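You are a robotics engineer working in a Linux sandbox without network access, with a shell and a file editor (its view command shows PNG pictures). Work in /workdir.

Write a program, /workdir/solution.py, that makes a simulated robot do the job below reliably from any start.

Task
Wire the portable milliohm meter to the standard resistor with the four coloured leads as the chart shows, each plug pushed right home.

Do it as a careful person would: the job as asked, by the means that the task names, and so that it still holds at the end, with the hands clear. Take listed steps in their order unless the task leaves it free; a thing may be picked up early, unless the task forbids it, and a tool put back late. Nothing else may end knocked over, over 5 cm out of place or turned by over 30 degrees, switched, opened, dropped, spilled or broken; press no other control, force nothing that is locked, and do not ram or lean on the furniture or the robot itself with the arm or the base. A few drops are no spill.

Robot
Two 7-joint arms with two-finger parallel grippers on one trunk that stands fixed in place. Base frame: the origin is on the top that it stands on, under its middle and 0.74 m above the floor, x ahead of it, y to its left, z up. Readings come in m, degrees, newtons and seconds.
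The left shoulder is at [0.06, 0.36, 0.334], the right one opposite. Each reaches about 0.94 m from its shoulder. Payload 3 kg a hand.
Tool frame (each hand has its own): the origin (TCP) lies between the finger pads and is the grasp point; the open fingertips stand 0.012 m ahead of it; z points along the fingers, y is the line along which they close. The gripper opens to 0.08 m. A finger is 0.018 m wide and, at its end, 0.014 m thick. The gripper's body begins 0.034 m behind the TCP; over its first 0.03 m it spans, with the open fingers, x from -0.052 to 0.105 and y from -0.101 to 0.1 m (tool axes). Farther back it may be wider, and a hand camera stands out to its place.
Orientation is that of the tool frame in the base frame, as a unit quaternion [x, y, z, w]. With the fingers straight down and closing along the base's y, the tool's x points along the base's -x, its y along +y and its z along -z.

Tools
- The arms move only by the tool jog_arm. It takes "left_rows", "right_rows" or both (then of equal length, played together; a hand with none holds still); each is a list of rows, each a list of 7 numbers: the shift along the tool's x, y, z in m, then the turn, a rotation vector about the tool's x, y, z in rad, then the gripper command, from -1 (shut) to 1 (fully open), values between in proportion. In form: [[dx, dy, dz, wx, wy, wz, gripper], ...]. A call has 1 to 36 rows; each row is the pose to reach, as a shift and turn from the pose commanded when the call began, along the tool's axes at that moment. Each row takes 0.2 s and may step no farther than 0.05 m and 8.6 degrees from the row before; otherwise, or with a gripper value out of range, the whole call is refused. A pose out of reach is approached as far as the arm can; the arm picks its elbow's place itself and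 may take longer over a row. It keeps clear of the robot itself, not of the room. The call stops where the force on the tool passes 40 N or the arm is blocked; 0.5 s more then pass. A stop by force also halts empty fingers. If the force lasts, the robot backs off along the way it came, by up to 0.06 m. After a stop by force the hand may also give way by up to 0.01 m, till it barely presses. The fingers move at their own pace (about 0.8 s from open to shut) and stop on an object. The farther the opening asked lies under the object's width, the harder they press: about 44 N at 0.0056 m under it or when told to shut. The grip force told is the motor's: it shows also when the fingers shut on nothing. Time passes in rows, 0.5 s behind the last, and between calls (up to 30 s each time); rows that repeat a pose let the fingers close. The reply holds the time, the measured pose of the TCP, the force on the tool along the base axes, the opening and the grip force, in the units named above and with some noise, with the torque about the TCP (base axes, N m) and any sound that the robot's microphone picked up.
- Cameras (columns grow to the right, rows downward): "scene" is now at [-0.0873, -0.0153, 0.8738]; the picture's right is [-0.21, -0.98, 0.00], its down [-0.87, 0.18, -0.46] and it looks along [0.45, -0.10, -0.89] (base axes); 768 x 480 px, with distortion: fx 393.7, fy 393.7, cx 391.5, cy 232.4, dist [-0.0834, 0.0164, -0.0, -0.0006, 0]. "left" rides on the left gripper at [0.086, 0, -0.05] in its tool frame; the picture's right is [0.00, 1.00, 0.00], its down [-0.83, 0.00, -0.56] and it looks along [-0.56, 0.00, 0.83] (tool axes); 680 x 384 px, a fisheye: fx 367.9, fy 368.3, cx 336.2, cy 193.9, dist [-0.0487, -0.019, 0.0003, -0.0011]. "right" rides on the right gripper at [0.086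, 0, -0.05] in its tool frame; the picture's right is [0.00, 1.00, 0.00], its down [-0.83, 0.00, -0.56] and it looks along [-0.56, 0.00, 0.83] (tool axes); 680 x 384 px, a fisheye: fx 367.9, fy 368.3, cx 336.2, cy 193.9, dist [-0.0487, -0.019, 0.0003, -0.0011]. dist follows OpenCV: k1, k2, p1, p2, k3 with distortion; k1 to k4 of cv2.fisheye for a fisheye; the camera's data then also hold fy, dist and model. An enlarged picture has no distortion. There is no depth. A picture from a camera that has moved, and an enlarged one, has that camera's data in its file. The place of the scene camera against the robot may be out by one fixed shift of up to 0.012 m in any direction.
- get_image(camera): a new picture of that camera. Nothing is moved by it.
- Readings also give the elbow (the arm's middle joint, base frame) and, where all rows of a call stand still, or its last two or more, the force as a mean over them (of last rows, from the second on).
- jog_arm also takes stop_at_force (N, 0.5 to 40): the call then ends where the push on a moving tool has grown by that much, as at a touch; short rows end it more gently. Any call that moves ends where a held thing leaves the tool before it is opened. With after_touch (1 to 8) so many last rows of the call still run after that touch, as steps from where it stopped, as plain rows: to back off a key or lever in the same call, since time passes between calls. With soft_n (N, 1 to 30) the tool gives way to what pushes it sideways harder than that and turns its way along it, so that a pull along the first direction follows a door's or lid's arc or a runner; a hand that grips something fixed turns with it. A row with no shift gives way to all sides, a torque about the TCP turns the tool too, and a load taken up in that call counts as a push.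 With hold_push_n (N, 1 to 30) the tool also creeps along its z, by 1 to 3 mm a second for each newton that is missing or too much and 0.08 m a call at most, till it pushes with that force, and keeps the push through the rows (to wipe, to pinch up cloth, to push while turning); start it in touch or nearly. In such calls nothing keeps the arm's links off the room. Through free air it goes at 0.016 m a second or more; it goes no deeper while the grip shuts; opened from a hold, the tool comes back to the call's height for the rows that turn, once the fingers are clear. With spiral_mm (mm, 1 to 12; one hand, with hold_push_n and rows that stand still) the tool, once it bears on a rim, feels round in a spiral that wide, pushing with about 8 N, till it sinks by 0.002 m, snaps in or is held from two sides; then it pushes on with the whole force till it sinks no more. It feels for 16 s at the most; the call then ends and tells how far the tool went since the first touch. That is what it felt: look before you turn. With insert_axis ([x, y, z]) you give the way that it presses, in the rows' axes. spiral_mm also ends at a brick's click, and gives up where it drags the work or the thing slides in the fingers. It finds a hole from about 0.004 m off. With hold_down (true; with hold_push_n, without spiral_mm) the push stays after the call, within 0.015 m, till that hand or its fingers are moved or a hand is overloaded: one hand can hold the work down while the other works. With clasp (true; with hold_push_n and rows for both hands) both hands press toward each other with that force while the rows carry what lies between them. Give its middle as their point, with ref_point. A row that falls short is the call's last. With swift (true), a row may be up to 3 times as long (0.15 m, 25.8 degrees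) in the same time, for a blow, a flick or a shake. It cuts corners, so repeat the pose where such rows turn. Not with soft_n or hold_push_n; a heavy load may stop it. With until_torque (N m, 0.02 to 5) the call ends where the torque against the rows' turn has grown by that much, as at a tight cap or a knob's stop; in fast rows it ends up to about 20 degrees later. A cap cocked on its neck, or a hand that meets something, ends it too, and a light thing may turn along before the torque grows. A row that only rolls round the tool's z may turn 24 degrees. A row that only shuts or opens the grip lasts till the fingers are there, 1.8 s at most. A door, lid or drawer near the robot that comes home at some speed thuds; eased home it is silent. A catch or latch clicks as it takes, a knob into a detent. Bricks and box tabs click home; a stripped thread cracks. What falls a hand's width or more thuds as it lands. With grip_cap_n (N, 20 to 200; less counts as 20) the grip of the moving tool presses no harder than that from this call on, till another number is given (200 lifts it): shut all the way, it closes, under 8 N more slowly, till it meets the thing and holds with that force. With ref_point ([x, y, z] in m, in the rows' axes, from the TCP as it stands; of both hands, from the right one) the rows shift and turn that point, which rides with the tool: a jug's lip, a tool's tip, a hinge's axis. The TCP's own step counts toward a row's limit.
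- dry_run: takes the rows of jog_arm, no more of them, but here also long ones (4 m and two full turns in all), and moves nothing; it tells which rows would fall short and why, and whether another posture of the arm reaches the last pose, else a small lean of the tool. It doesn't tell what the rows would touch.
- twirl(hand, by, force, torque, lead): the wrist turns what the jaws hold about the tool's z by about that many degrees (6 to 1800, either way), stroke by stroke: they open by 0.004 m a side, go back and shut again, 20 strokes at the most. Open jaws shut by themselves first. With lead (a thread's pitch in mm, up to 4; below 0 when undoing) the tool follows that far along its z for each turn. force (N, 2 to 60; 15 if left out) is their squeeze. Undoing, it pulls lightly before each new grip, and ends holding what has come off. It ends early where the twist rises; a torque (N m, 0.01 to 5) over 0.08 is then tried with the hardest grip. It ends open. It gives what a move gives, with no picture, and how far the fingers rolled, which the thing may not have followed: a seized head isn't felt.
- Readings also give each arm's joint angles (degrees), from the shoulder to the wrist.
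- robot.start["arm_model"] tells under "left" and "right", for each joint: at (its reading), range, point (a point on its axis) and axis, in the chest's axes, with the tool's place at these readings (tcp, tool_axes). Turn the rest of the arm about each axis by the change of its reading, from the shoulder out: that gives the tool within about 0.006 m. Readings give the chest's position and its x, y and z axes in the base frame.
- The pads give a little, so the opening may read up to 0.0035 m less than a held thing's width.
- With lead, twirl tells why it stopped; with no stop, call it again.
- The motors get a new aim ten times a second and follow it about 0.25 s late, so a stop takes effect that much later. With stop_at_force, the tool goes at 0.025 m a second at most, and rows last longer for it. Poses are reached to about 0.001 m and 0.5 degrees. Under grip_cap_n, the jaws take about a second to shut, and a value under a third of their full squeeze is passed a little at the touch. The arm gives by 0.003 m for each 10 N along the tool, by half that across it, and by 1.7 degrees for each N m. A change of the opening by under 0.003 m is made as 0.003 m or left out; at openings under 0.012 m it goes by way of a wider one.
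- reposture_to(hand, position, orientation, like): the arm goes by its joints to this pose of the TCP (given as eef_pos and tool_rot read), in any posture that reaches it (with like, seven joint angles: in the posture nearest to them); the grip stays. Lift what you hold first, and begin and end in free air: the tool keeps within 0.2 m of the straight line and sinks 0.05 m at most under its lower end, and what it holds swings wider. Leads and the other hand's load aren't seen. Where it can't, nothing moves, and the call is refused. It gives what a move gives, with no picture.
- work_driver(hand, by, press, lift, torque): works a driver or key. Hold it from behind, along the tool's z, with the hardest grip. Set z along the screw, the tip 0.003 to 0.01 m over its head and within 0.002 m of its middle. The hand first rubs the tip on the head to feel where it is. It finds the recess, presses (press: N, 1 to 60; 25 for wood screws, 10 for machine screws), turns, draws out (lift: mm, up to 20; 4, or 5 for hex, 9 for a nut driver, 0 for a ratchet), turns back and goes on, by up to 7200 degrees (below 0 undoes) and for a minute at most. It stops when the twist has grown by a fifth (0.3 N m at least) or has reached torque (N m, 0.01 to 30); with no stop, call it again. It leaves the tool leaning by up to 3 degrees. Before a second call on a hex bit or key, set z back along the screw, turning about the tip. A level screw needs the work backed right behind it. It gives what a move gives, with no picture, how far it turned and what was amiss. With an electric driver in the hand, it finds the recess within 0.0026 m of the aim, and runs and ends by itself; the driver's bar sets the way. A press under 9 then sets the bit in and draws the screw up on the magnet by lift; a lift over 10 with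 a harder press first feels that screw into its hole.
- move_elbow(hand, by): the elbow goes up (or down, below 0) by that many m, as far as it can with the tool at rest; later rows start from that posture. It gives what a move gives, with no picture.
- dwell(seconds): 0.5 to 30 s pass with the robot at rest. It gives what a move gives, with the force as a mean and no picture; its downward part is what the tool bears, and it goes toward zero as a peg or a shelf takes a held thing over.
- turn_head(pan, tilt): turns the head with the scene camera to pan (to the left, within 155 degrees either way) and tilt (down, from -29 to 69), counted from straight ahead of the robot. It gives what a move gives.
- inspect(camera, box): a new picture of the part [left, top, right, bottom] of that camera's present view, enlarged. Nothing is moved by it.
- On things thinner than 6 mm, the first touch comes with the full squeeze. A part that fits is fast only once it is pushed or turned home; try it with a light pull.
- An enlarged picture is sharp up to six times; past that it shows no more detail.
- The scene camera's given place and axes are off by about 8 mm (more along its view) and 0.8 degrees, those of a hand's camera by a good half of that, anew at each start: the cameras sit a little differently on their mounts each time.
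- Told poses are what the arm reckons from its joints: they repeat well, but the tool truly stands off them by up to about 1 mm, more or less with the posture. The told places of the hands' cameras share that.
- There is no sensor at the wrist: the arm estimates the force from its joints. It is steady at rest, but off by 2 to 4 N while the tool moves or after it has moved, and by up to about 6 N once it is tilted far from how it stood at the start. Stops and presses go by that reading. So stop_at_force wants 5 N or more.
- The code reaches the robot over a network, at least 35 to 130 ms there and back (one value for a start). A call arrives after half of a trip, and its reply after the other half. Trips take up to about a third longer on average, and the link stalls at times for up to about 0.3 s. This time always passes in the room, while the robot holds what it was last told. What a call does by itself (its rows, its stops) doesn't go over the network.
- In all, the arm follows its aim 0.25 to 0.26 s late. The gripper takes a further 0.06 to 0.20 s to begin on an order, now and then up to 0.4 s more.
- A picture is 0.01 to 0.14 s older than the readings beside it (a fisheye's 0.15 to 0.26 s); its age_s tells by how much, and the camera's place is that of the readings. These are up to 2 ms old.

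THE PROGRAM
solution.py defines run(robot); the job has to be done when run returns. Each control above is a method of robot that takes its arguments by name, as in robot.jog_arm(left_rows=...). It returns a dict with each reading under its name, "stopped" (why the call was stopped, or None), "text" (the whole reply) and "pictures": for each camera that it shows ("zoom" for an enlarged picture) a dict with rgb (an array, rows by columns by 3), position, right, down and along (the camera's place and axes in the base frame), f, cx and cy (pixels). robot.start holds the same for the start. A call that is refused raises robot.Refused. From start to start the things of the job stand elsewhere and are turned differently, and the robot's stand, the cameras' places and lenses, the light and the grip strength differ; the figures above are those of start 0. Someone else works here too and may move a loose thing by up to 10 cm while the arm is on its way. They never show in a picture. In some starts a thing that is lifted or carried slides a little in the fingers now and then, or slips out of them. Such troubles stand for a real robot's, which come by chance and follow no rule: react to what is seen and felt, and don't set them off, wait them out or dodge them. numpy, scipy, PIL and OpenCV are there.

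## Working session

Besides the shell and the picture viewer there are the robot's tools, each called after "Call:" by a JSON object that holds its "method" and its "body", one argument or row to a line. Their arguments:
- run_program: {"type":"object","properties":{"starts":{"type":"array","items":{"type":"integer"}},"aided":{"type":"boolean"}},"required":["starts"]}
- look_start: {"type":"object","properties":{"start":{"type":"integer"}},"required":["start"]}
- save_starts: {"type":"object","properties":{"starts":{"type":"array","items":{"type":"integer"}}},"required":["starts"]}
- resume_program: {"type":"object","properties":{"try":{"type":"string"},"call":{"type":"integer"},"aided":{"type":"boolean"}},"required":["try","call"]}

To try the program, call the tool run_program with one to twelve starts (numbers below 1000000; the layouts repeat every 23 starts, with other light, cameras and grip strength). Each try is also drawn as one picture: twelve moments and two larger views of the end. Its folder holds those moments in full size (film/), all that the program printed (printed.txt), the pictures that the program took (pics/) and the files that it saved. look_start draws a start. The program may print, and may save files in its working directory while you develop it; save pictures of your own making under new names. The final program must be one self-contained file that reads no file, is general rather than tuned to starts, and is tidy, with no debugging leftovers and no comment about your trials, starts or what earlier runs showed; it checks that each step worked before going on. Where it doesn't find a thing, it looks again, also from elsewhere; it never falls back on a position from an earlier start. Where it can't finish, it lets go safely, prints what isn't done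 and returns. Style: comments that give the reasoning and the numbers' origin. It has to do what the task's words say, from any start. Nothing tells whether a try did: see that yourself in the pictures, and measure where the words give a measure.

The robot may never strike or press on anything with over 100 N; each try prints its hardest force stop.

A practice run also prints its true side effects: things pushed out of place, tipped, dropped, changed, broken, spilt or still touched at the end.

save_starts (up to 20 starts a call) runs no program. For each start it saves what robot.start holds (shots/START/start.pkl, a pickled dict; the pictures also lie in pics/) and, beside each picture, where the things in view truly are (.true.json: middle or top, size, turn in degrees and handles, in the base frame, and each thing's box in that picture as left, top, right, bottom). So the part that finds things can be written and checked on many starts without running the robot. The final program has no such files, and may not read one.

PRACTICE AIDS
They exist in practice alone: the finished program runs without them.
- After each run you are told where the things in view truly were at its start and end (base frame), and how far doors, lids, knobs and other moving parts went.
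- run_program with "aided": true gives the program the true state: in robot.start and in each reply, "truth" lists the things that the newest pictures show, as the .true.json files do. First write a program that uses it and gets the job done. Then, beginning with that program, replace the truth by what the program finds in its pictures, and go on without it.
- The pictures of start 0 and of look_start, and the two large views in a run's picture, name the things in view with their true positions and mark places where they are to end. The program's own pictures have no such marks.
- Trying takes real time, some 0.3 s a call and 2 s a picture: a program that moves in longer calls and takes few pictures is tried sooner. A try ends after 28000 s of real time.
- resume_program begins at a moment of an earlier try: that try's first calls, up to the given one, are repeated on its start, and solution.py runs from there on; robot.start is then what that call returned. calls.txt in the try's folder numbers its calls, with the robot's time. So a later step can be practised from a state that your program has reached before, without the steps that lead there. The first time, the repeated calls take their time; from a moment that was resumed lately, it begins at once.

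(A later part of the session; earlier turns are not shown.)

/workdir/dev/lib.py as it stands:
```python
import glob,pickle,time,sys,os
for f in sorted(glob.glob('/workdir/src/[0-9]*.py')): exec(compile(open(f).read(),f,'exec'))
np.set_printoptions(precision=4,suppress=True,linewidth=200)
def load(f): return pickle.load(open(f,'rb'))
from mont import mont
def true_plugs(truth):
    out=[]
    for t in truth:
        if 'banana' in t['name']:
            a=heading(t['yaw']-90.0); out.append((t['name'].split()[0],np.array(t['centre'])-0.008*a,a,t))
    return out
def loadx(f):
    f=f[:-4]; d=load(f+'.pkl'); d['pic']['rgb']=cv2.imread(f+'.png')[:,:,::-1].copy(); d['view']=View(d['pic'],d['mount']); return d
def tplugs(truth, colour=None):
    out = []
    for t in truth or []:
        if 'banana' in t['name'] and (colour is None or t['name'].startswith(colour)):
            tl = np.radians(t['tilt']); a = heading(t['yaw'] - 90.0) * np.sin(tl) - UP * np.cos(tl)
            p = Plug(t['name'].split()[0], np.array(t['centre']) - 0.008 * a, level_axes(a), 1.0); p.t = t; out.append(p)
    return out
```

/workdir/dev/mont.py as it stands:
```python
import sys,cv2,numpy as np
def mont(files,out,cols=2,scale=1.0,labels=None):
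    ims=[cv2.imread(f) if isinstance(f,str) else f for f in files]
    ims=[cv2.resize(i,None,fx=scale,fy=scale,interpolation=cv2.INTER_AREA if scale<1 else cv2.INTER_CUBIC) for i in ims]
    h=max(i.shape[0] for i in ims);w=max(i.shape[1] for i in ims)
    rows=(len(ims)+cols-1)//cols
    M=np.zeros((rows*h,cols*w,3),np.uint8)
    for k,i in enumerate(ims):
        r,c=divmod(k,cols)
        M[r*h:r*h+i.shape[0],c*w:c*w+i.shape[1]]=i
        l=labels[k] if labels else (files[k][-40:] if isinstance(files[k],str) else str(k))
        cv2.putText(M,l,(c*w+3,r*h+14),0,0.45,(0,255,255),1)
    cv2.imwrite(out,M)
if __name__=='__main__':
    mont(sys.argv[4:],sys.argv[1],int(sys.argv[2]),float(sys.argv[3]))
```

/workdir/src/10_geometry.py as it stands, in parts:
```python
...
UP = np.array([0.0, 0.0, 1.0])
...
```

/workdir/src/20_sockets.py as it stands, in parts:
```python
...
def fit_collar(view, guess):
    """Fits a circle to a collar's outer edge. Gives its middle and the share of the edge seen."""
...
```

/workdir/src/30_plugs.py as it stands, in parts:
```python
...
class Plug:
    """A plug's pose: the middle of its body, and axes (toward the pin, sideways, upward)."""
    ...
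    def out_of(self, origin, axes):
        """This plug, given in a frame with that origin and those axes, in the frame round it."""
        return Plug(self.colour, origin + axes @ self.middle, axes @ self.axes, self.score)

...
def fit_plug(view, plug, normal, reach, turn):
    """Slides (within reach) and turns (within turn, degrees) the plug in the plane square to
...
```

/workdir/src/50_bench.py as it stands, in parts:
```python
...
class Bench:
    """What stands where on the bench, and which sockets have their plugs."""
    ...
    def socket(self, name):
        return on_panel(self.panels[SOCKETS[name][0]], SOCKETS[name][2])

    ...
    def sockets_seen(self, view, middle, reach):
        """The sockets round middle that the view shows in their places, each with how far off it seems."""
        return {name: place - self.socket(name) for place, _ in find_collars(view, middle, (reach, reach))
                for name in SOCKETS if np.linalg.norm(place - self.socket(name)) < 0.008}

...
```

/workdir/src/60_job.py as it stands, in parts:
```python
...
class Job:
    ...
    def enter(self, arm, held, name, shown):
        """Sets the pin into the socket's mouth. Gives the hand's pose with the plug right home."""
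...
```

View /tmp/m.png

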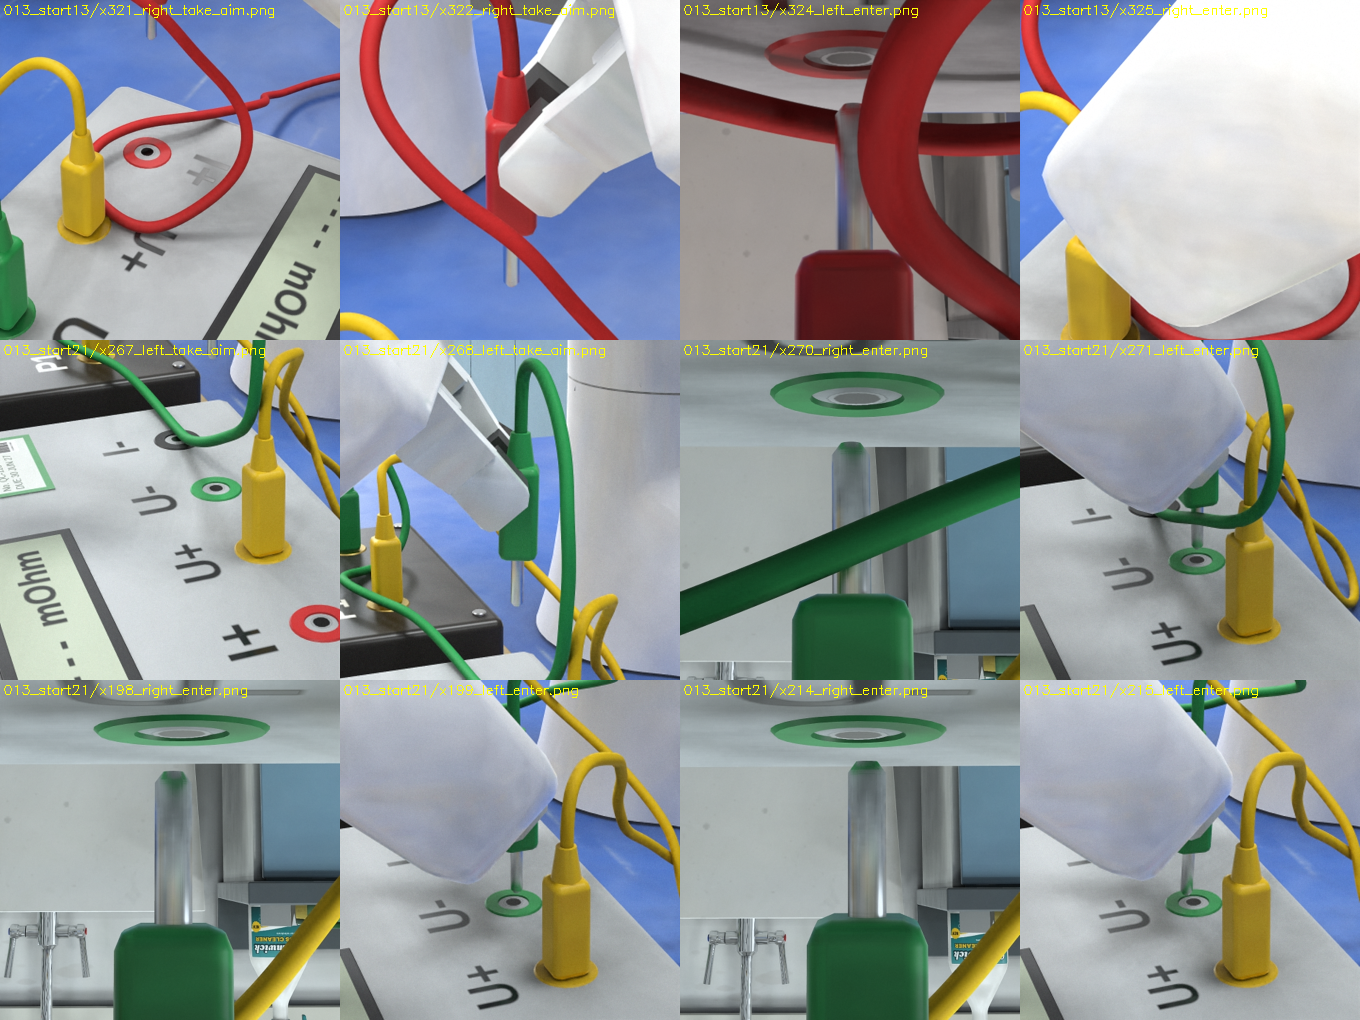

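```bash
cd /workdir/dev && cat > t15.py <<'EOF'
from lib import *
import re
rows=[]
for run in sorted(glob.glob(sys.argv[1])):
    lines=open(run+'/printed.txt').read().split('\n')
    for i,l in enumerate(lines):
        if l.startswith('====='): _,colour,name,side=l.split()
        if l.startswith('SEEN'):
            m=re.match(r'SEEN (\S+) s(\S+) \[\s*(\S+)\s+(\S+)\s*\]',l); pitch,mx,mz=float(m[1]),float(m[3]),float(m[4]); pics=[]
        if '_enter' in l and 'insp' in l: pics.append(l.split()[-1])
        if l.startswith('LEFT') and len(pics)==2:
            left=np.array(l[6:-1].split(),float)
            rows.append(dict(run=run,colour=colour,name=name,side=side,pitch=pitch,mx=mx,mz=mz,pics=pics,left=left))
pickle.dump(rows,open('/tmp/enter.pkl','wb'))
def held_of(r):
    p=np.radians(r['pitch']); a=np.array([np.sin(p),0,np.cos(p)]); y=np.array([0,1.,0])
    return Plug(r['colour'],np.array([r['mx'],0,r['mz']])/1000,np.column_stack([a,y,np.cross(a,y)]))
for r in rows:
    d=loadx(r['run']+'/'+r['pics'][0]+'.png'); w=loadx(r['run']+'/'+r['pics'][1]+'.png')
    st=d['state']; P=np.array(st[r['side']+'_eef_pos']); A=Rotation.from_quat(st[r['side']+'_tool_rot']).as_matrix()
    b=Bench(d['bench']['panels']); sock=b.socket(r['name'])
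    plug=held_of(r).out_of(P,A); lat=A[:,1]; fwd=np.cross(lat,UP)
    v=d['view']
    c,seen=fit_collar(v,sock)
    f=fit_plug(v,plug,plug.axes[:,2],0.003,5.0)
    ey=(f.tip-c)@lat
    v2=w['view']; cs=b.sockets_seen(v2,sock,0.02)
    ex=np.nan; s2=0
    if r['name'] in cs:
        v2.origin-=cs[r['name']]
        f2=fit_plug(v2,plug,lat,0.003,0.01); s2=f2.score
        ex=(f2.tip-sock)@fwd
    r.update(ey=ey,ex=ex,seen=seen,s=f.score,s2=s2,tx=(plug.tip-sock)@fwd,ty=(plug.tip-sock)@lat,cx=(c-sock)@fwd,cy=(c-sock)@lat,py=(f.tip-plug.tip)@lat)
    print(r['run'][-7:],r['pics'][0][:6],'%-6s'%r['colour'],r['name'],'ok  ' if r['left'][2]<13 else 'MISS','ey %5.1f (%.2f %.2f) ex %5.1f (%.2f) | told %5.1f %5.1f collar %5.1f %5.1f pin %5.1f'%(ey*1e3,seen,f.score,ex*1e3,s2,r['tx']*1e3,r['ty']*1e3,r['cx']*1e3,r['cy']*1e3,r['py']*1e3),r['left'])
pickle.dump(rows,open('/tmp/enter.pkl','wb'))
EOF
python3 t15.py '../runs/013*'
```

```text
_start0 x051_l yellow U+ ok   ey   0.8 (0.88 0.20) ex   nan (0.00) | told  -0.0   1.1 collar   0.6   0.9 pin   0.6 [-0.   0.1  9.5]
_start0 x088_l yellow P1 ok   ey   0.2 (0.94 0.26) ex   0.7 (0.30) | told   0.7   0.8 collar   2.5   0.6 pin   0.0 [ 0.3  0.2 11.2]
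_start0 x134_r green  P2 ok   ey   0.8 (0.62 0.26) ex  -0.8 (0.49) | told  -0.7   0.3 collar   1.7  -0.0 pin   0.5 [-0.  -0.1  9.6]
_start0 x171_r green  U- ok   ey   0.1 (0.79 0.26) ex   nan (0.00) | told   0.6  -0.2 collar   2.0  -0.1 pin   0.2 [-0.7  0.  10.7]
_start0 x248_r black  C2 ok   ey   0.8 (0.73 0.19) ex  -0.5 (0.44) | told  -0.5   0.7 collar   2.1  -0.5 pin  -0.3 [ 0.1 -0.2 12.1]
_start0 x325_r black  I- ok   ey  -0.4 (0.35 0.19) ex   nan (0.00) | told  -0.1  -0.8 collar   1.7  -0.5 pin  -0.1 [-0.4 -0.4  9.4]
_start0 x364_l red    I+ ok   ey  -0.7 (0.62 0.25) ex   nan (0.00) | told   0.0  -0.6 collar   1.4   0.4 pin   0.4 [-0.  -0.3  9.7]
_start0 x419_l red    C1 ok   ey   0.9 (0.73 0.27) ex   nan (0.00) | told   0.4   0.6 collar   3.3   0.2 pin   0.5 [ 1.1  0.5 11.3]
start10 x051_l yellow U+ ok   ey  -0.5 (0.85 0.24) ex   nan (0.00) | told   0.7  -0.2 collar  -0.8   0.3 pin   0.0 [-0.3  0.5 10.9]
start10 x113_l yellow P1 ok   ey  -0.1 (0.75 0.29) ex  -0.7 (0.42) | told  -0.6   0.1 collar  -1.5   0.7 pin   0.4 [-0.3  0.1  9.8]
start10 x201_r green  P2 ok   ey  -0.2 (0.29 0.25) ex   nan (0.00) | told   0.4   0.3 collar   0.3   0.5 pin   0.0 [ 0.4  0.1 10.4]
start10 x257_r green  U- ok   ey  -0.8 (0.31 0.24) ex   0.3 (0.18) | told  -0.2  -0.1 collar   0.1   0.5 pin  -0.2 [ 0.3 -0.1  9.8]
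start10 x337_r black  C2 ok   ey   0.4 (0.21 0.16) ex   0.2 (0.34) | told   0.5   0.3 collar  -1.0  -0.0 pin   0.1 [ 0.2 -0.1 10.2]
start10 x393_r black  I- ok   ey  -1.1 (0.27 0.18) ex   0.6 (0.12) | told   0.7  -0.6 collar   0.0   0.1 pin  -0.4 [ 0.  -0.3  9. ]
start10 x431_l red    I+ MISS ey   1.0 (0.81 0.29) ex   nan (0.00) | told  -0.5   0.8 collar   0.2   0.5 pin   0.7 [-0.1 -0.4 15.7]
start10 x439_l red    I+ ok   ey  -1.0 (0.83 0.29) ex   nan (0.00) | told  -0.6  -0.9 collar   0.7   0.8 pin   0.7 [ 0.2 -0.7 10.5]
start10 x494_l red    C1 MISS ey  -0.0 (0.67 0.30) ex   nan (0.00) | told  -0.1   0.5 collar   0.5   1.0 pin   0.5 [ 0.4 -0.1 16.3]
start10 x502_l red    C1 MISS ey  -0.5 (0.71 0.30) ex   nan (0.00) | told  -1.0  -0.3 collar  -2.2   0.3 pin   0.1 [ 0.  -0.2 16.6]
start10 x510_l red    C1 MISS ey   1.5 (0.71 0.30) ex   nan (0.00) | told   0.2   2.5 collar  -1.0   1.5 pin   0.5 [-0.  -0.3 16.3]
start10 x518_l red    C1 MISS ey   0.9 (0.67 0.29) ex   nan (0.00) | told   0.8   1.5 collar   0.3   1.0 pin   0.5 [ 0.3 -0.5 16.3]
start10 x526_l red    C1 ok   ey   0.5 (0.65 0.29) ex   nan (0.00) | told  -1.7   1.0 collar  -0.7   0.7 pin   0.2 [ 0.7  0.3 10.8]
start13 x051_l yellow U+ ok   ey  -0.0 (0.73 0.24) ex   nan (0.00) | told   0.1  -0.3 collar  -0.8  -0.2 pin   0.2 [-0.4  0.3 10.7]
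start13 x111_l yellow P1 ok   ey  -1.0 (0.56 0.29) ex  -0.2 (0.49) | told  -0.1  -0.7 collar   2.3   0.2 pin  -0.1 [ 0.1  0.3 10.6]
start13 x157_r green  P2 MISS ey   2.4 (0.79 0.26) ex  -0.6 (0.39) | told  -0.5   2.3 collar   1.9   1.6 pin   1.7 [ 0.8 -0.3 16.3]
start13 x165_r green  P2 ok   ey   0.5 (0.71 0.30) ex   0.9 (0.41) | told   0.9   0.3 collar   2.1   1.5 pin   1.7 [ 0.4  1.  10.9]
start13 x203_r green  U- MISS ey   0.8 (1.00 0.29) ex   nan (0.00) | told   0.5   0.7 collar   0.6   1.7 pin   1.9 [ 0.2  0.9 14.7]
start13 x211_r green  U- ok   ey   1.0 (1.00 0.30) ex   nan (0.00) | told   1.4   1.0 collar   0.2   2.0 pin   1.9 [ 0.3  0.4 10.5]
start13 x248_r black  C2 ok   ey   2.4 (0.62 0.19) ex  -0.6 (0.42) | told  -0.7   2.1 collar   2.3   1.8 pin   2.0 [ 0.3  1.5 10.9]
start13 x286_r black  I- ok   ey   1.5 (0.67 0.21) ex   nan (0.00) | told  -0.2   1.6 collar   1.4   1.9 pin   1.7 [ 0.8  1.  12. ]
start13 x324_l red    I+ ok   ey   0.0 (0.00 0.18) ex   nan (0.00) | told  -0.5   0.6 collar  -0.8   1.0 pin   0.4 [-0.1  0.3 10.3]
start13 x401_l red    I+ ok   ey  -0.7 (0.75 0.22) ex   nan (0.00) | told   0.3  -0.8 collar  -0.5   0.3 pin   0.4 [ 0.1 -0.  11.8]
start17 x051_l yellow U+ ok   ey   0.1 (0.98 0.24) ex   nan (0.00) | told  -0.2  -0.3 collar   1.4   0.0 pin   0.4 [-0.1  0.   9.6]
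start17 x106_l yellow P1 MISS ey  -0.5 (0.77 0.26) ex  -0.2 (0.41) | told  -0.2  -0.7 collar   0.8  -0.1 pin   0.1 [ 0.   0.4 15.4]
start17 x114_l yellow P1 ok   ey  -1.7 (0.69 0.25) ex  -0.7 (0.39) | told  -0.9  -2.0 collar   4.1  -0.3 pin  -0.1 [ 0.2 -1.6 10.5]
start17 x160_r green  P2 ok   ey   0.4 (0.79 0.28) ex  -0.5 (0.37) | told  -0.4   0.3 collar   1.4   0.2 pin   0.3 [ 0.1 -0.1 10.9]
start17 x204_r green  U- ok   ey   0.8 (0.69 0.25) ex   nan (0.00) | told   0.1   0.9 collar   1.9   0.3 pin   0.1 [ 0.2  0.3 11.3]
start17 x242_r black  C2 MISS ey   0.7 (0.81 0.18) ex  -0.1 (0.40) | told  -0.0  -0.1 collar   1.6  -0.4 pin   0.3 [ 0.2  0.8 14.6]
start17 x250_r black  C2 ok   ey  -1.1 (0.81 0.18) ex   0.1 (0.39) | told  -0.1  -1.2 collar   0.2  -0.1 pin  -0.0 [ 0.1 -0.5 11.3]
start17 x288_r black  I- ok   ey  -0.5 (0.71 0.17) ex   nan (0.00) | told   0.1   0.0 collar   0.2   0.9 pin   0.3 [ 0.4  0.1 10.1]
start17 x326_l red    I+ ok   ey   1.1 (0.94 0.29) ex   nan (0.00) | told  -0.9   0.3 collar   2.0  -0.4 pin   0.5 [-0.3  0.6  9.6]
start17 x381_l red    C1 ok   ey   1.2 (0.73 0.27) ex   nan (0.00) | told  -0.2   0.6 collar   2.6  -0.4 pin   0.2 [ 0.8  0.2 10.7]
start19 x051_l yellow U+ ok   ey   0.1 (0.69 0.26) ex   nan (0.00) | told   0.2   0.6 collar   0.8   0.3 pin  -0.2 [-0.2 -0.3  9.8]
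start19 x111_l yellow P1 ok   ey  -1.1 (0.27 0.25) ex  -0.4 (0.42) | told  -0.6  -0.2 collar   0.2   0.9 pin   0.1 [-0.2 -0.3 11.1]
start19 x157_r green  P2 ok   ey   1.4 (0.79 0.32) ex   nan (0.00) | told   0.5   1.3 collar   3.2   0.1 pin   0.2 [ 0.2  0.8 10.9]
start19 x217_r green  U- ok   ey  -1.5 (0.73 0.26) ex  -0.2 (0.28) | told   0.0  -0.3 collar   0.8   0.8 pin  -0.4 [ 0.2 -0.3 10.3]
start19 x447_l red    I+ ok   ey  -0.5 (0.67 0.30) ex   nan (0.00) | told   0.2  -0.0 collar   1.1   0.6 pin   0.2 [-0.1  0.3 11.5]
start19 x487_l red    C1 ok   ey  -0.6 (0.58 0.29) ex   0.9 (0.50) | told   1.2   0.5 collar   1.8   0.7 pin  -0.4 [ 0.1  0.1 10. ]
_start2 x051_l yellow U+ ok   ey  -0.0 (0.73 0.23) ex   nan (0.00) | told  -0.6   0.8 collar   2.8   1.5 pin   0.6 [-0.2  0.6  9.8]
_start2 x089_l yellow P1 MISS ey   2.4 (0.19 0.26) ex  -0.7 (0.41) | told  -0.6   0.4 collar   0.6  -0.4 pin   1.7 [-0.   0.3 14.1]
_start2 x097_l yellow P1 ok   ey   1.3 (0.19 0.26) ex  -0.7 (0.42) | told  -0.7   0.2 collar   0.8  -0.4 pin   0.6 [ 0.2 -0.4 10.8]
_start2 x142_r green  P2 ok   ey   0.2 (0.67 0.24) ex  -0.7 (0.42) | told  -0.2  -0.2 collar  -0.6  -0.1 pin   0.4 [-0.2 -0.1 10.5]
_start2 x197_r green  U- ok   ey  -0.0 (0.79 0.24) ex   nan (0.00) | told  -0.5  -0.1 collar   0.2  -0.1 pin   0.0 [-0.5  0.3  9.8]
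_start2 x234_r black  C2 ok   ey  -1.8 (0.65 0.14) ex  -0.3 (0.40) | told  -0.4  -0.0 collar   1.7  -0.1 pin  -1.8 [ 0.2  0.1 10.6]
_start2 x272_r black  I- ok   ey  -0.2 (0.71 0.19) ex   nan (0.00) | told   0.4  -0.4 collar   0.9  -0.0 pin   0.1 [-0.3  0.  10.6]
_start2 x309_l red    I+ MISS ey   1.0 (0.65 0.26) ex   nan (0.00) | told  -1.0   1.6 collar  -1.2   1.2 pin   0.5 [ 0.9  0.2 19.8]
_start2 x322_l red    I+ ok   ey   0.7 (0.56 0.29) ex   nan (0.00) | told  -0.2   0.5 collar   2.1   0.7 pin   0.9 [-0.8 -0.4  9. ]
_start2 x377_l red    C1 MISS ey   1.9 (0.58 0.26) ex   nan (0.00) | told   0.7   1.4 collar   1.3   0.9 pin   1.5 [-0.7 -0.2 15.7]
_start2 x385_l red    C1 ok   ey  -0.2 (0.17 0.26) ex   nan (0.00) | told  -0.1  -1.1 collar  -0.6   1.1 pin   2.0 [ 0.7 -0.4 10.9]
start21 x051_l yellow U+ ok   ey  -1.2 (0.90 0.30) ex   nan (0.00) | told   0.2  -0.3 collar  -1.1   0.4 pin  -0.5 [ 0.1 -0.2 10.1]
start21 x088_l yellow P1 ok   ey  -1.4 (0.75 0.25) ex  -0.3 (0.44) | told  -0.6  -1.2 collar   3.1  -0.5 pin  -0.7 [ 0.2 -0.9 10. ]
start21 x160_r green  P2 ok   ey  -0.7 (0.98 0.27) ex  -0.2 (0.42) | told  -0.3  -1.6 collar  -2.9  -1.3 pin  -0.3 [-0.3 -0.4 10.8]
start21 x198_r green  U- MISS ey  -1.7 (0.33 0.20) ex   0.9 (0.22) | told  -0.2  -0.4 collar  -0.5   0.7 pin  -0.6 [-0.5 -0.6 14.8]
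start21 x206_r green  U- MISS ey  -1.8 (0.00 0.23) ex   0.1 (0.23) | told  -0.1  -1.8 collar  -1.7  -0.3 pin  -0.2 [ 0.2 -0.1 16.5]
start21 x214_r green  U- MISS ey   0.9 (0.00 0.25) ex  -1.4 (0.19) | told   0.3   1.6 collar  -3.5  -0.3 pin  -0.9 [ 0.2 -0.3 17.7]
start21 x222_r green  U- MISS ey  -0.9 (0.69 0.24) ex   1.5 (0.28) | told   0.7  -0.3 collar   0.1  -0.0 pin  -0.5 [ 0.1 -0.1 15.9]
start21 x230_r green  U- MISS ey  -0.8 (0.35 0.24) ex  -2.0 (0.32) | told  -2.4  -0.3 collar   1.5  -0.2 pin  -0.6 [-0.6 -0.1 15.2]
start21 x270_r green  U- ok   ey  -1.0 (0.85 0.16) ex   0.7 (0.18) | told   0.3   1.9 collar  -1.7   1.7 pin  -1.2 [ 0.1 -0.6 10.5]
start21 x391_r green  U- ok   ey   1.0 (1.00 0.24) ex   0.7 (0.23) | told   0.1   1.2 collar   0.7   0.1 pin  -0.1 [ 0.4  0.2 10.9]
start21 x468_r black  C2 ok   ey  -1.2 (0.50 0.22) ex   1.2 (0.43) | told   0.9  -2.5 collar  -0.4  -1.7 pin  -0.4 [ 0.3 -0.4 10.7]
start21 x678_l red    I+ MISS ey  -2.5 (0.60 0.31) ex   nan (0.00) | told  -0.8   0.6 collar  -1.6   2.5 pin  -0.7 [ 0.4 -0.1 17.6]
start21 x686_l red    I+ MISS ey   0.2 (0.00 0.31) ex   nan (0.00) | told  -0.7   0.1 collar  -0.8  -0.4 pin  -0.2 [ 0.2 -0.4 18.4]
start21 x694_l red    I+ ok   ey  -0.3 (0.54 0.28) ex   nan (0.00) | told   0.2   2.8 collar   1.5   2.1 pin  -0.9 [ 0.3 -0.3  9.6]
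start21 x774_l red    C1 ok   ey  -1.0 (0.31 0.27) ex   nan (0.00) | told   0.6  -0.7 collar  -0.0  -0.4 pin  -0.7 [ 1.2 -0.3 10.1]
_start3 x051_l yellow U+ ok   ey  -0.1 (0.90 0.27) ex   nan (0.00) | told   0.2   0.1 collar   1.3   0.2 pin   0.0 [-0.3 -0.5 10.6]
_start3 x110_l yellow P1 MISS ey   0.6 (0.60 0.25) ex   0.7 (0.38) | told   0.7   1.0 collar   0.2   0.3 pin  -0.1 [ 0.5  0.1 14.2]
_start3 x118_l yellow P1 ok   ey  -0.2 (0.62 0.25) ex   0.5 (0.39) | told   0.4   0.2 collar   2.8   0.6 pin   0.1 [-0.1 -0.3 10.3]
_start3 x163_r green  P2 ok   ey   0.2 (0.60 0.28) ex   0.4 (0.44) | told   1.2  -0.1 collar   0.0   0.5 pin   0.8 [-0.7  0.2  9.4]
_start3 x201_r green  U- ok   ey  -0.2 (0.83 0.30) ex   nan (0.00) | told   0.6  -0.6 collar  -1.7   0.4 pin   0.8 [-0.7  0.1 10.5]
_start3 x245_r black  C2 ok   ey   0.7 (0.81 0.18) ex  -0.9 (0.39) | told  -0.5   0.3 collar  -0.5   0.2 pin   0.6 [-0.6  0.1  9.9]
_start3 x282_r black  I- ok   ey   0.6 (0.65 0.15) ex   nan (0.00) | told   0.6   0.1 collar  -1.7   0.5 pin   1.0 [-0.6  0.2 10.2]
_start3 x320_l red    I+ ok   ey   0.7 (0.65 0.27) ex   nan (0.00) | told  -0.3   0.6 collar   1.5   0.0 pin   0.1 [-0.4  0.3 11.4]
_start3 x375_l red    C1 ok   ey   0.3 (0.58 0.26) ex   nan (0.00) | told  -0.0   0.7 collar   0.5   0.6 pin   0.2 [ 1.2  0.3 10.7]
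_start4 x053_l yellow U+ ok   ey  -1.4 (0.88 0.30) ex  -0.5 (0.44) | told  -0.4  -0.6 collar  -1.9  -0.5 pin  -1.3 [ 0.1 -0.9 11.6]
_start4 x091_l yellow P1 ok   ey  -0.6 (0.25 0.26) ex   0.1 (0.36) | told  -0.1  -0.3 collar   1.7  -0.2 pin  -0.5 [ 0.5 -0.7 11.6]
_start4 x137_r green  P2 MISS ey  -0.2 (0.81 0.28) ex   0.4 (0.41) | told  -0.0   0.5 collar   1.9   0.3 pin  -0.4 [-0.3 -0.  14.6]
_start4 x145_r green  P2 MISS ey  -1.9 (0.75 0.27) ex  -0.2 (0.43) | told  -0.4  -1.4 collar   2.5   0.3 pin  -0.1 [ 0.2  0.3 15.8]
_start4 x153_r green  P2 MISS ey   1.9 (0.79 0.27) ex   0.5 (0.43) | told  -0.2   2.8 collar   2.4   0.2 pin  -0.7 [ 0.5 -0.3 15.6]
_start4 x161_r green  P2 MISS ey   0.1 (0.83 0.28) ex   1.5 (0.41) | told   0.4   0.9 collar   2.1   0.5 pin  -0.3 [-0.  -0.5 16.1]
_start4 x169_r green  P2 ok   ey  -0.4 (0.65 0.28) ex  -0.6 (0.44) | told  -0.8   0.1 collar   1.0   0.3 pin  -0.3 [-0.5 -0.3 10.4]
_start4 x207_r green  U- ok   ey  -0.0 (0.69 0.24) ex   nan (0.00) | told  -0.6   0.3 collar  -0.4   0.6 pin   0.3 [-0.3  0.3 10.4]
_start4 x244_r black  C2 ok   ey  -0.7 (0.65 0.19) ex   0.3 (0.43) | told   0.2   0.2 collar   2.2   0.4 pin  -0.5 [-0.  -0.1 11. ]
_start4 x282_r black  I- ok   ey  -0.1 (0.79 0.20) ex   nan (0.00) | told  -0.5  -0.1 collar   1.2   0.5 pin   0.4 [ 0.6  0.1 11. ]
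_start4 x325_l red    I+ MISS ey  -0.8 (0.88 0.31) ex   nan (0.00) | told  -0.3   0.2 collar  -2.6  -0.4 pin  -1.3 [ 0.7 -1.  14.4]
_start4 x333_l red    I+ MISS ey  -2.7 (0.90 0.26) ex   nan (0.00) | told  -0.7  -2.1 collar   0.7  -0.5 pin  -1.2 [ 0.8 -0.4 16.1]
_start4 x341_l red    I+ MISS ey   0.4 (0.85 0.30) ex   nan (0.00) | told  -0.1   0.8 collar  -0.2  -0.4 pin  -0.9 [ 0.8  0.2 15.2]
_start4 x349_l red    I+ MISS ey  -1.1 (0.90 0.26) ex   nan (0.00) | told   0.1  -0.6 collar  -0.8  -0.5 pin  -1.1 [ 0.4 -0.6 15.8]
_start4 x357_l red    I+ ok   ey  -1.4 (0.88 0.30) ex   nan (0.00) | told  -1.6  -0.4 collar   0.3  -0.1 pin  -1.2 [ 0.4 -1.1 11. ]
_start4 x395_l red    C1 MISS ey  -1.6 (0.73 0.27) ex   nan (0.00) | told  -0.1  -0.9 collar  -0.1  -0.3 pin  -1.1 [ 0.9 -0.1 15. ]
_start4 x403_l red    C1 MISS ey  -3.1 (0.67 0.27) ex   nan (0.00) | told  -1.4  -2.0 collar   3.1  -0.3 pin  -1.4 [ 0.6 -0.3 16. ]
_start4 x411_l red    C1 ok   ey  -0.3 (0.73 0.26) ex   nan (0.00) | told  -0.9   0.3 collar  -1.3  -0.4 pin  -1.1 [ 1.2 -0.6 11. ]
_start5 x069_l yellow U+ ok   ey   0.1 (0.69 0.26) ex   nan (0.00) | told   0.2   0.2 collar   1.2  -0.3 pin  -0.3 [ 0.4  0.2 10.8]
_start5 x155_l yellow P1 ok   ey  -0.2 (0.52 0.23) ex   0.6 (0.43) | told   0.5  -0.1 collar   2.4  -0.4 pin  -0.6 [ 0.4 -0.2 10.4]
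_start5 x193_r green  P2 ok   ey   0.9 (0.60 0.28) ex   0.7 (0.43) | told   0.8   0.4 collar   3.2   0.2 pin   0.6 [0.3 0.4 9.3]
_start5 x230_r green  U- ok   ey   0.4 (0.65 0.26) ex   0.2 (0.28) | told   0.2   0.5 collar   3.6   0.2 pin   0.1 [ 0.2  0.7 10.7]
_start5 x480_l red    I+ ok   ey  -1.5 (0.58 0.27) ex   nan (0.00) | told  -0.2  -1.1 collar   1.7   0.3 pin  -0.1 [-0.1 -0.3 10.1]
_start5 x535_l red    C1 ok   ey   0.8 (0.23 0.27) ex   0.5 (0.50) | told   0.1   0.3 collar   0.2  -0.1 pin   0.4 [ 0.3  0.2 11. ]
_start7 x053_l yellow U+ ok   ey  -0.5 (0.92 0.28) ex   nan (0.00) | told  -0.5   0.6 collar  -0.1   1.2 pin   0.0 [-0.5  0.1 10.6]
_start7 x096_l yellow P1 MISS ey  -0.2 (0.75 0.29) ex  -0.8 (0.34) | told  -0.6  -1.5 collar   0.5  -0.4 pin   0.9 [-0.1  0.4 14.6]
_start7 x109_l yellow P1 ok   ey  -0.8 (0.73 0.25) ex   0.3 (0.35) | told   0.7  -1.8 collar   3.0  -0.4 pin   0.6 [-0.5 -1.4 11.3]
_start7 x155_r green  P2 ok   ey   0.8 (0.73 0.30) ex   1.0 (0.44) | told   0.7  -0.7 collar  -0.3  -1.3 pin   0.2 [0.3 0.3 9. ]
_start7 x212_r green  U- ok   ey  -0.6 (0.33 0.24) ex  -0.3 (0.36) | told  -0.8  -1.0 collar   1.1   0.4 pin   0.8 [ 0.4 -0.2 11. ]
_start7 x250_r black  C2 ok   ey   1.3 (0.62 0.24) ex   0.1 (0.42) | told  -0.3   0.1 collar  -2.6  -0.5 pin   0.7 [ 0.4  0.  10.1]
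_start7 x288_r black  I- ok   ey   0.3 (0.65 0.18) ex  -0.9 (0.28) | told  -0.9   0.3 collar  -2.8   0.1 pin   0.1 [-0.   0.1 10.1]
_start7 x343_l red    I+ ok   ey   0.6 (0.88 0.27) ex   nan (0.00) | told  -1.0   0.5 collar  -0.5   1.1 pin   1.2 [-0.   0.6 11.4]
_start7 x382_l red    C1 ok   ey   0.4 (0.92 0.27) ex   nan (0.00) | told   0.5  -0.0 collar  -0.9   0.2 pin   0.6 [-0.1  0.2 10.2]
_start9 x051_l yellow U+ ok   ey   0.6 (0.71 0.27) ex  -0.1 (0.45) | told   0.3   1.1 collar   3.2   0.5 pin   0.0 [-0.6  0.2  9.8]
_start9 x106_l yellow P1 ok   ey   1.3 (0.25 0.25) ex   0.1 (0.42) | told   0.2   0.4 collar  -0.1  -0.8 pin   0.1 [-0.4 -0.2 10.8]
_start9 x152_r green  P2 ok   ey  -0.1 (0.65 0.22) ex  -0.5 (0.50) | told  -0.3   0.5 collar   1.3   0.4 pin  -0.1 [-0.1  0.3 10.7]
_start9 x190_r green  U- ok   ey   0.0 (0.71 0.31) ex   nan (0.00) | told   0.7   0.3 collar   0.4   0.2 pin  -0.1 [-0.2  0.1 10.9]
_start9 x227_r black  C2 ok   ey   0.2 (0.83 0.14) ex   0.4 (0.42) | told   0.1   0.3 collar   0.5   0.3 pin   0.2 [ 0.3  0.2 10.2]
_start9 x264_r black  I- MISS ey  -0.6 (0.65 0.17) ex   nan (0.00) | told  -0.2  -0.4 collar  -0.6   0.0 pin  -0.2 [-0.   0.1 17.4]
_start9 x272_r black  I- MISS ey  -1.9 (0.71 0.17) ex   nan (0.00) | told  -1.3  -1.6 collar  -0.1  -0.1 pin  -0.4 [ 0.4  0.4 15.6]
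_start9 x280_r black  I- ok   ey   1.2 (0.65 0.20) ex   nan (0.00) | told  -1.1   1.1 collar   0.3   0.1 pin   0.1 [ 0.2  0.7 10.6]
_start9 x318_l red    I+ ok   ey  -0.1 (0.71 0.25) ex   nan (0.00) | told  -0.1  -0.1 collar   2.6   0.7 pin   0.6 [-0.1  0.1 10.3]
_start9 x373_l red    C1 ok   ey   1.0 (0.69 0.26) ex   nan (0.00) | told   0.5   1.3 collar   3.2   1.3 pin   1.0 [ 0.9  0.6 10.4]
```

```bash
cd /workdir/dev && cat > t16.py <<'EOF'
from lib import *
import re
for run in sorted(glob.glob(sys.argv[1])):
    lines=open(run+'/printed.txt').read().split('\n'); out=[]
    for i,l in enumerate(lines):
        if l.startswith('====='): _,colour,name,side=l.split(); ns=0
        if l.startswith('NO SNAP'): ns+=1
        if l.startswith('SEEN'): pitch=l.split()[1]
        if l.startswith('LEFT'):
            left=np.array(l[6:-1].split(),float); z=float(re.search(r'\[\S+, \S+, (\S+)\] F',lines[i-1])[1]); home=z-left[2]/1000
        if l.startswith('HOME z'):
            T=[x for x in lines[i:i+6] if x.startswith('      T')]
            zs=re.findall(r', (0\.0[78]\d)\]',T[0]) if T else []
            out.append('%s p%s %.1f%s%s'%(name,pitch,(float(l.split()[2])-home)*1e3,'*'*ns,'' if set(zs)<={'0.075'} else ' !!'+str(zs)))
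    print(run[-7:],' | '.join(out))
EOF
python3 t16.py '../runs/013*'; cd ../runs; python3 ../dev/mont.py /tmp/m.png 6 0.33 013_start0/x*_connect.png 013_start4/x*_connect.png 013_start7/x*_connect.png
```

```text
_start0 U+ p43 0.3 | P1 p32 0.4 | P2 p48 0.6 | U- p44 0.2 | C2 p40 0.5 | I- p43 1.6 !!['0.078', '0.075'] | I+ p40 0.8 | C1 p45 0.0
start10 U+ p41 -0.1* | P1 p44 0.1 | P2 p40 -1.0 | U- p40 0.3 | C2 p40 -0.6 | I- p41 -0.3 | I+ p41 -0.0 | C1 p40 0.2
start13 U+ p40 0.6 | P1 p41 0.0 | P2 p40 -0.1 | U- p39 0.2 | C2 p49 0.1 | I- p48 1.0 | I+ p44 0.8
start17 U+ p40 0.4 | P1 p45 0.4 | P2 p41 -0.1* | U- p45 0.3 | C2 p41 0.5 | I- p49 0.3 | I+ p41 0.3 | C1 p46 0.1
start19 U+ p41 -3.3 | P1 p49 0.4 | P2 p40 0.4 | U- p40 0.0 | I+ p41 -3.7 | C1 p44 -9.4
_start2 U+ p41 0.3 | P1 p47 0.2 | P2 p40 0.1 | U- p42 0.3 | C2 p41 0.0 | I- p48 -0.4 | I+ p40 0.8 | C1 p46 0.0
start21 U+ p40 1.0 | P1 p44 0.6 | P2 p45 -0.1 | U- p34 -1.0 | C2 p50 -0.3 | I+ p46 2.6 | C1 p46 0.1
_start3 U+ p40 0.4 | P1 p48 0.1 | P2 p44 0.7 | U- p43 -3.2* | C2 p43 0.3 | I- p50 -0.4 | I+ p48 0.3 | C1 p47 -0.6
_start4 U+ p40 0.7 | P1 p46 0.4 | P2 p37 -0.5 | U- p46 0.7 | C2 p41 -0.1 | I- p48 0.2 | I+ p41 0.0 | C1 p43 -0.1
_start5 U+ p42 1.0 | P1 p47 0.0 | P2 p44 0.5 | U- p47 0.0 | I+ p48 0.3 | C1 p50 0.6
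_start7 U+ p41 1.2 | P1 p46 -0.3 | P2 p40 1.0 | U- p48 0.3 | C2 p42 1.0 | I- p48 0.4 | I+ p41 1.7 | C1 p50 -1.5
_start9 U+ p44 0.2 | P1 p44 -0.2 | P2 p45 -0.1 | U- p48 0.5 | C2 p44 -0.2 | I- p56 -0.9 | I+ p42 0.3 | C1 p44 -0.3
```

View /tmp/m.png

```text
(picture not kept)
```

```bash
cd /workdir/dev && cat > t17.py <<'EOF'
from lib import *
import re
ims=[];labels=[]
for run in sorted(glob.glob(sys.argv[1])):
    lines=open(run+'/printed.txt').read().split('\n'); pic=None
    for i,l in enumerate(lines):
        if l.startswith(('OPTION','TOW')): opt=l; pic=None
        if 'look_closely' in l and 'insp' in l: pic=l.split()[-1]; T=lines[i+1]
        if l.startswith('Setback') and ('in the way' in l or 'did not close' in l or 'where it was' in l):
            js=[x for x in lines[i-3:i] if 'take/jog' in x]
            info=[(re.search(r'(\S+)\] F',x)[1],re.search(r' w (\S+)',x)[1]) for x in js]
            print(len(ims) if pic else '-',run[-7:],pic,opt,l[9:30],info,T[6:] if pic else '')
            if pic: ims.append(cv2.imread(run+'/'+pic+'.png')); labels.append('%d %s %s'%(len(ims)-1,run[-7:],pic[:4]))
mont(ims,'/tmp/m.png',5,0.42,labels)
EOF
python3 t17.py '../runs/013*'
```

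```text
0 start10 x162_right_look_closely OPTION Plug 4.8 [ 0.199 -0.51   0.006] right -12.0 50.0 something is in the w [('0.0331', '0.0244'), ('0.0199', '0.0244')] T [0.197, -0.515, 0.006] 54 90 | [0.23, -0.493, 0.006] 49 90
- start10 None TOW Cord 18.2 [ 0.423 -0.672  0.006] right 0.0 0.0 the fingers did not c [('0.0126', '0.024'), ('0.0134', '0.0'), ('0.0134', '0.024')] 
- start10 None TOW Cord 18.5 [ 0.449 -0.716  0.006] right 0.0 0.0 the fingers did not c [('0.0134', '0.0242'), ('0.0133', '0.0'), ('0.0133', '0.024')] 
1 start13 x075_left_look_closely OPTION Plug 3.7 [0.392 0.324 0.006] left 0.0 43.0 the fingers did not c [('0.0186', '0.0238'), ('0.0215', '0.0'), ('0.022', '0.0241')] T [0.282, 0.072, 0.075] -179 0 | [0.384, 0.328, 0.006] 164 90
2 start13 x365_left_look_closely OPTION Plug 0.1 [0.389 0.417 0.006] left 0.0 50.0 the fingers did not c [('0.016', '0.0238'), ('0.016', '0.0156'), ('0.016', '0.0235')] T [0.39, 0.424, 0.008] -102 90 | [0.292, 0.28, 0.006] -4 90
3 start13 x426_left_look_closely OPTION Plug 0.3 [0.488 0.316 0.006] left 0.0 50.0 something is in the w [('0.0351', '0.0245'), ('0.0208', '0.0245')] T [0.493, 0.313, 0.008] 158 90 | [0.283, 0.117, 0.075] -180 0
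4 start13 x447_left_look_closely OPTION Plug 3.5 [0.487 0.317 0.006] left 0.0 43.0 the fingers did not c [('0.0157', '0.0235'), ('0.0157', '0.0156'), ('0.0157', '0.0245')] T [0.493, 0.313, 0.008] 158 90 | [0.283, 0.117, 0.075] -180 0
5 start13 x470_left_look_closely OPTION Plug 6.1 [0.487 0.317 0.006] left 0.0 50.0 something is in the w [('0.0357', '0.0241'), ('0.0356', '0.0241')] T [0.493, 0.315, 0.009] 162 90 | [0.283, 0.117, 0.075] -180 0
6 start13 x491_left_look_closely OPTION Plug 9.7 [0.489 0.316 0.006] left 0.0 43.0 the fingers did not c [('0.0157', '0.0245'), ('0.0157', '0.0156'), ('0.0157', '0.0238')] T [0.493, 0.315, 0.009] 162 90 | [0.283, 0.117, 0.075] -180 0
7 start13 x537_left_look_closely TOW Plug 12.4 [0.486 0.319 0.006] left 0.0 0.0 the fingers did not c [('0.0134', '0.0238'), ('0.0135', '0.0153'), ('0.0134', '0.0241')] T [0.493, 0.317, 0.009] 165 90 | [0.283, 0.117, 0.075] -180 0
8 start13 x560_left_look_closely OPTION Plug 14.8 [0.485 0.318 0.006] left 0.0 50.0 something is in the w [('0.0325', '0.0238'), ('0.0222', '0.0238')] T [0.493, 0.316, 0.009] 164 90 | [0.283, 0.117, 0.075] -180 0
9 start19 x075_left_look_closely OPTION Plug 1.9 [0.343 0.146 0.006] left 0.0 43.0 the fingers did not c [('0.0165', '0.0237'), ('0.0164', '0.0155'), ('0.0164', '0.0237')] T [0.232, -0.078, 0.075] -180 1 | [0.343, 0.155, 0.007] 92 90
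10 start19 x181_right_look_closely OPTION Plug 2.2 [ 0.33  -0.631  0.006] right 0.0 50.0 the fingers did not c [('0.0157', '0.0241'), ('0.0158', '0.0019'), ('0.0158', '0.0237')] T [0.325, -0.636, 0.008] -18 73 | [0.239, -0.35, 0.075] -180 0
11 start21 x312_right_look_closely OPTION Plug 3.1 [ 0.291 -0.575  0.006] right 12.0 50.0 the fingers did not c [('0.0164', '0.0238'), ('0.0176', '0.0019'), ('0.018', '0.024')] T [0.297, -0.562, 0.011] -166 101 | [0.239, -0.349, 0.075] -178 0
12 start21 x434_right_look_closely OPTION Plug 3.0 [ 0.412 -0.659  0.006] right 0.0 50.0 something is in the w [('0.0358', '0.0238'), ('0.0357', '0.0238')] T [0.33, -0.432, 0.006] -96 90 | [0.417, -0.664, 0.006] 131 89
- start21 None TOW Cord 18.9 [ 0.419 -0.908  0.006] right 0.0 0.0 something is in the w [('0.0312', '0.0242'), ('0.0259', '0.0242')] 
- start21 None TOW Cord 18.9 [ 0.421 -0.822  0.006] right 0.0 0.0 the fingers did not c [('0.0129', '0.0242'), ('0.013', '0.0'), ('0.0129', '0.024')] 
13 _start3 x074_left_look_closely TOW Plug 5.2 [0.334 0.423 0.006] left 180.0 25.0 the fingers did not c [('0.0153', '0.0238'), ('0.0154', '0.015'), ('0.0153', '0.0238')] T [0.282, 0.072, 0.075] 179 1 | [0.338, 0.43, 0.008] -112 88
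14 _start5 x446_left_look_closely OPTION Plug 3.4 [0.299 0.216 0.006] left 0.0 50.0 something is in the w [('0.0333', '0.0241'), ('0.0198', '0.0241')] T [0.275, 0.226, 0.006] 19 90 | [0.289, 0.216, 0.006] -1 90
15 _start7 x178_right_look_closely OPTION Plug 1.5 [ 0.237 -0.633  0.006] right 0.0 50.0 something is in the w [('0.0344', '0.0237'), ('0.0267', '0.0237')] T [0.235, -0.639, 0.006] -100 90 | [0.239, -0.35, 0.075] -180 0
```

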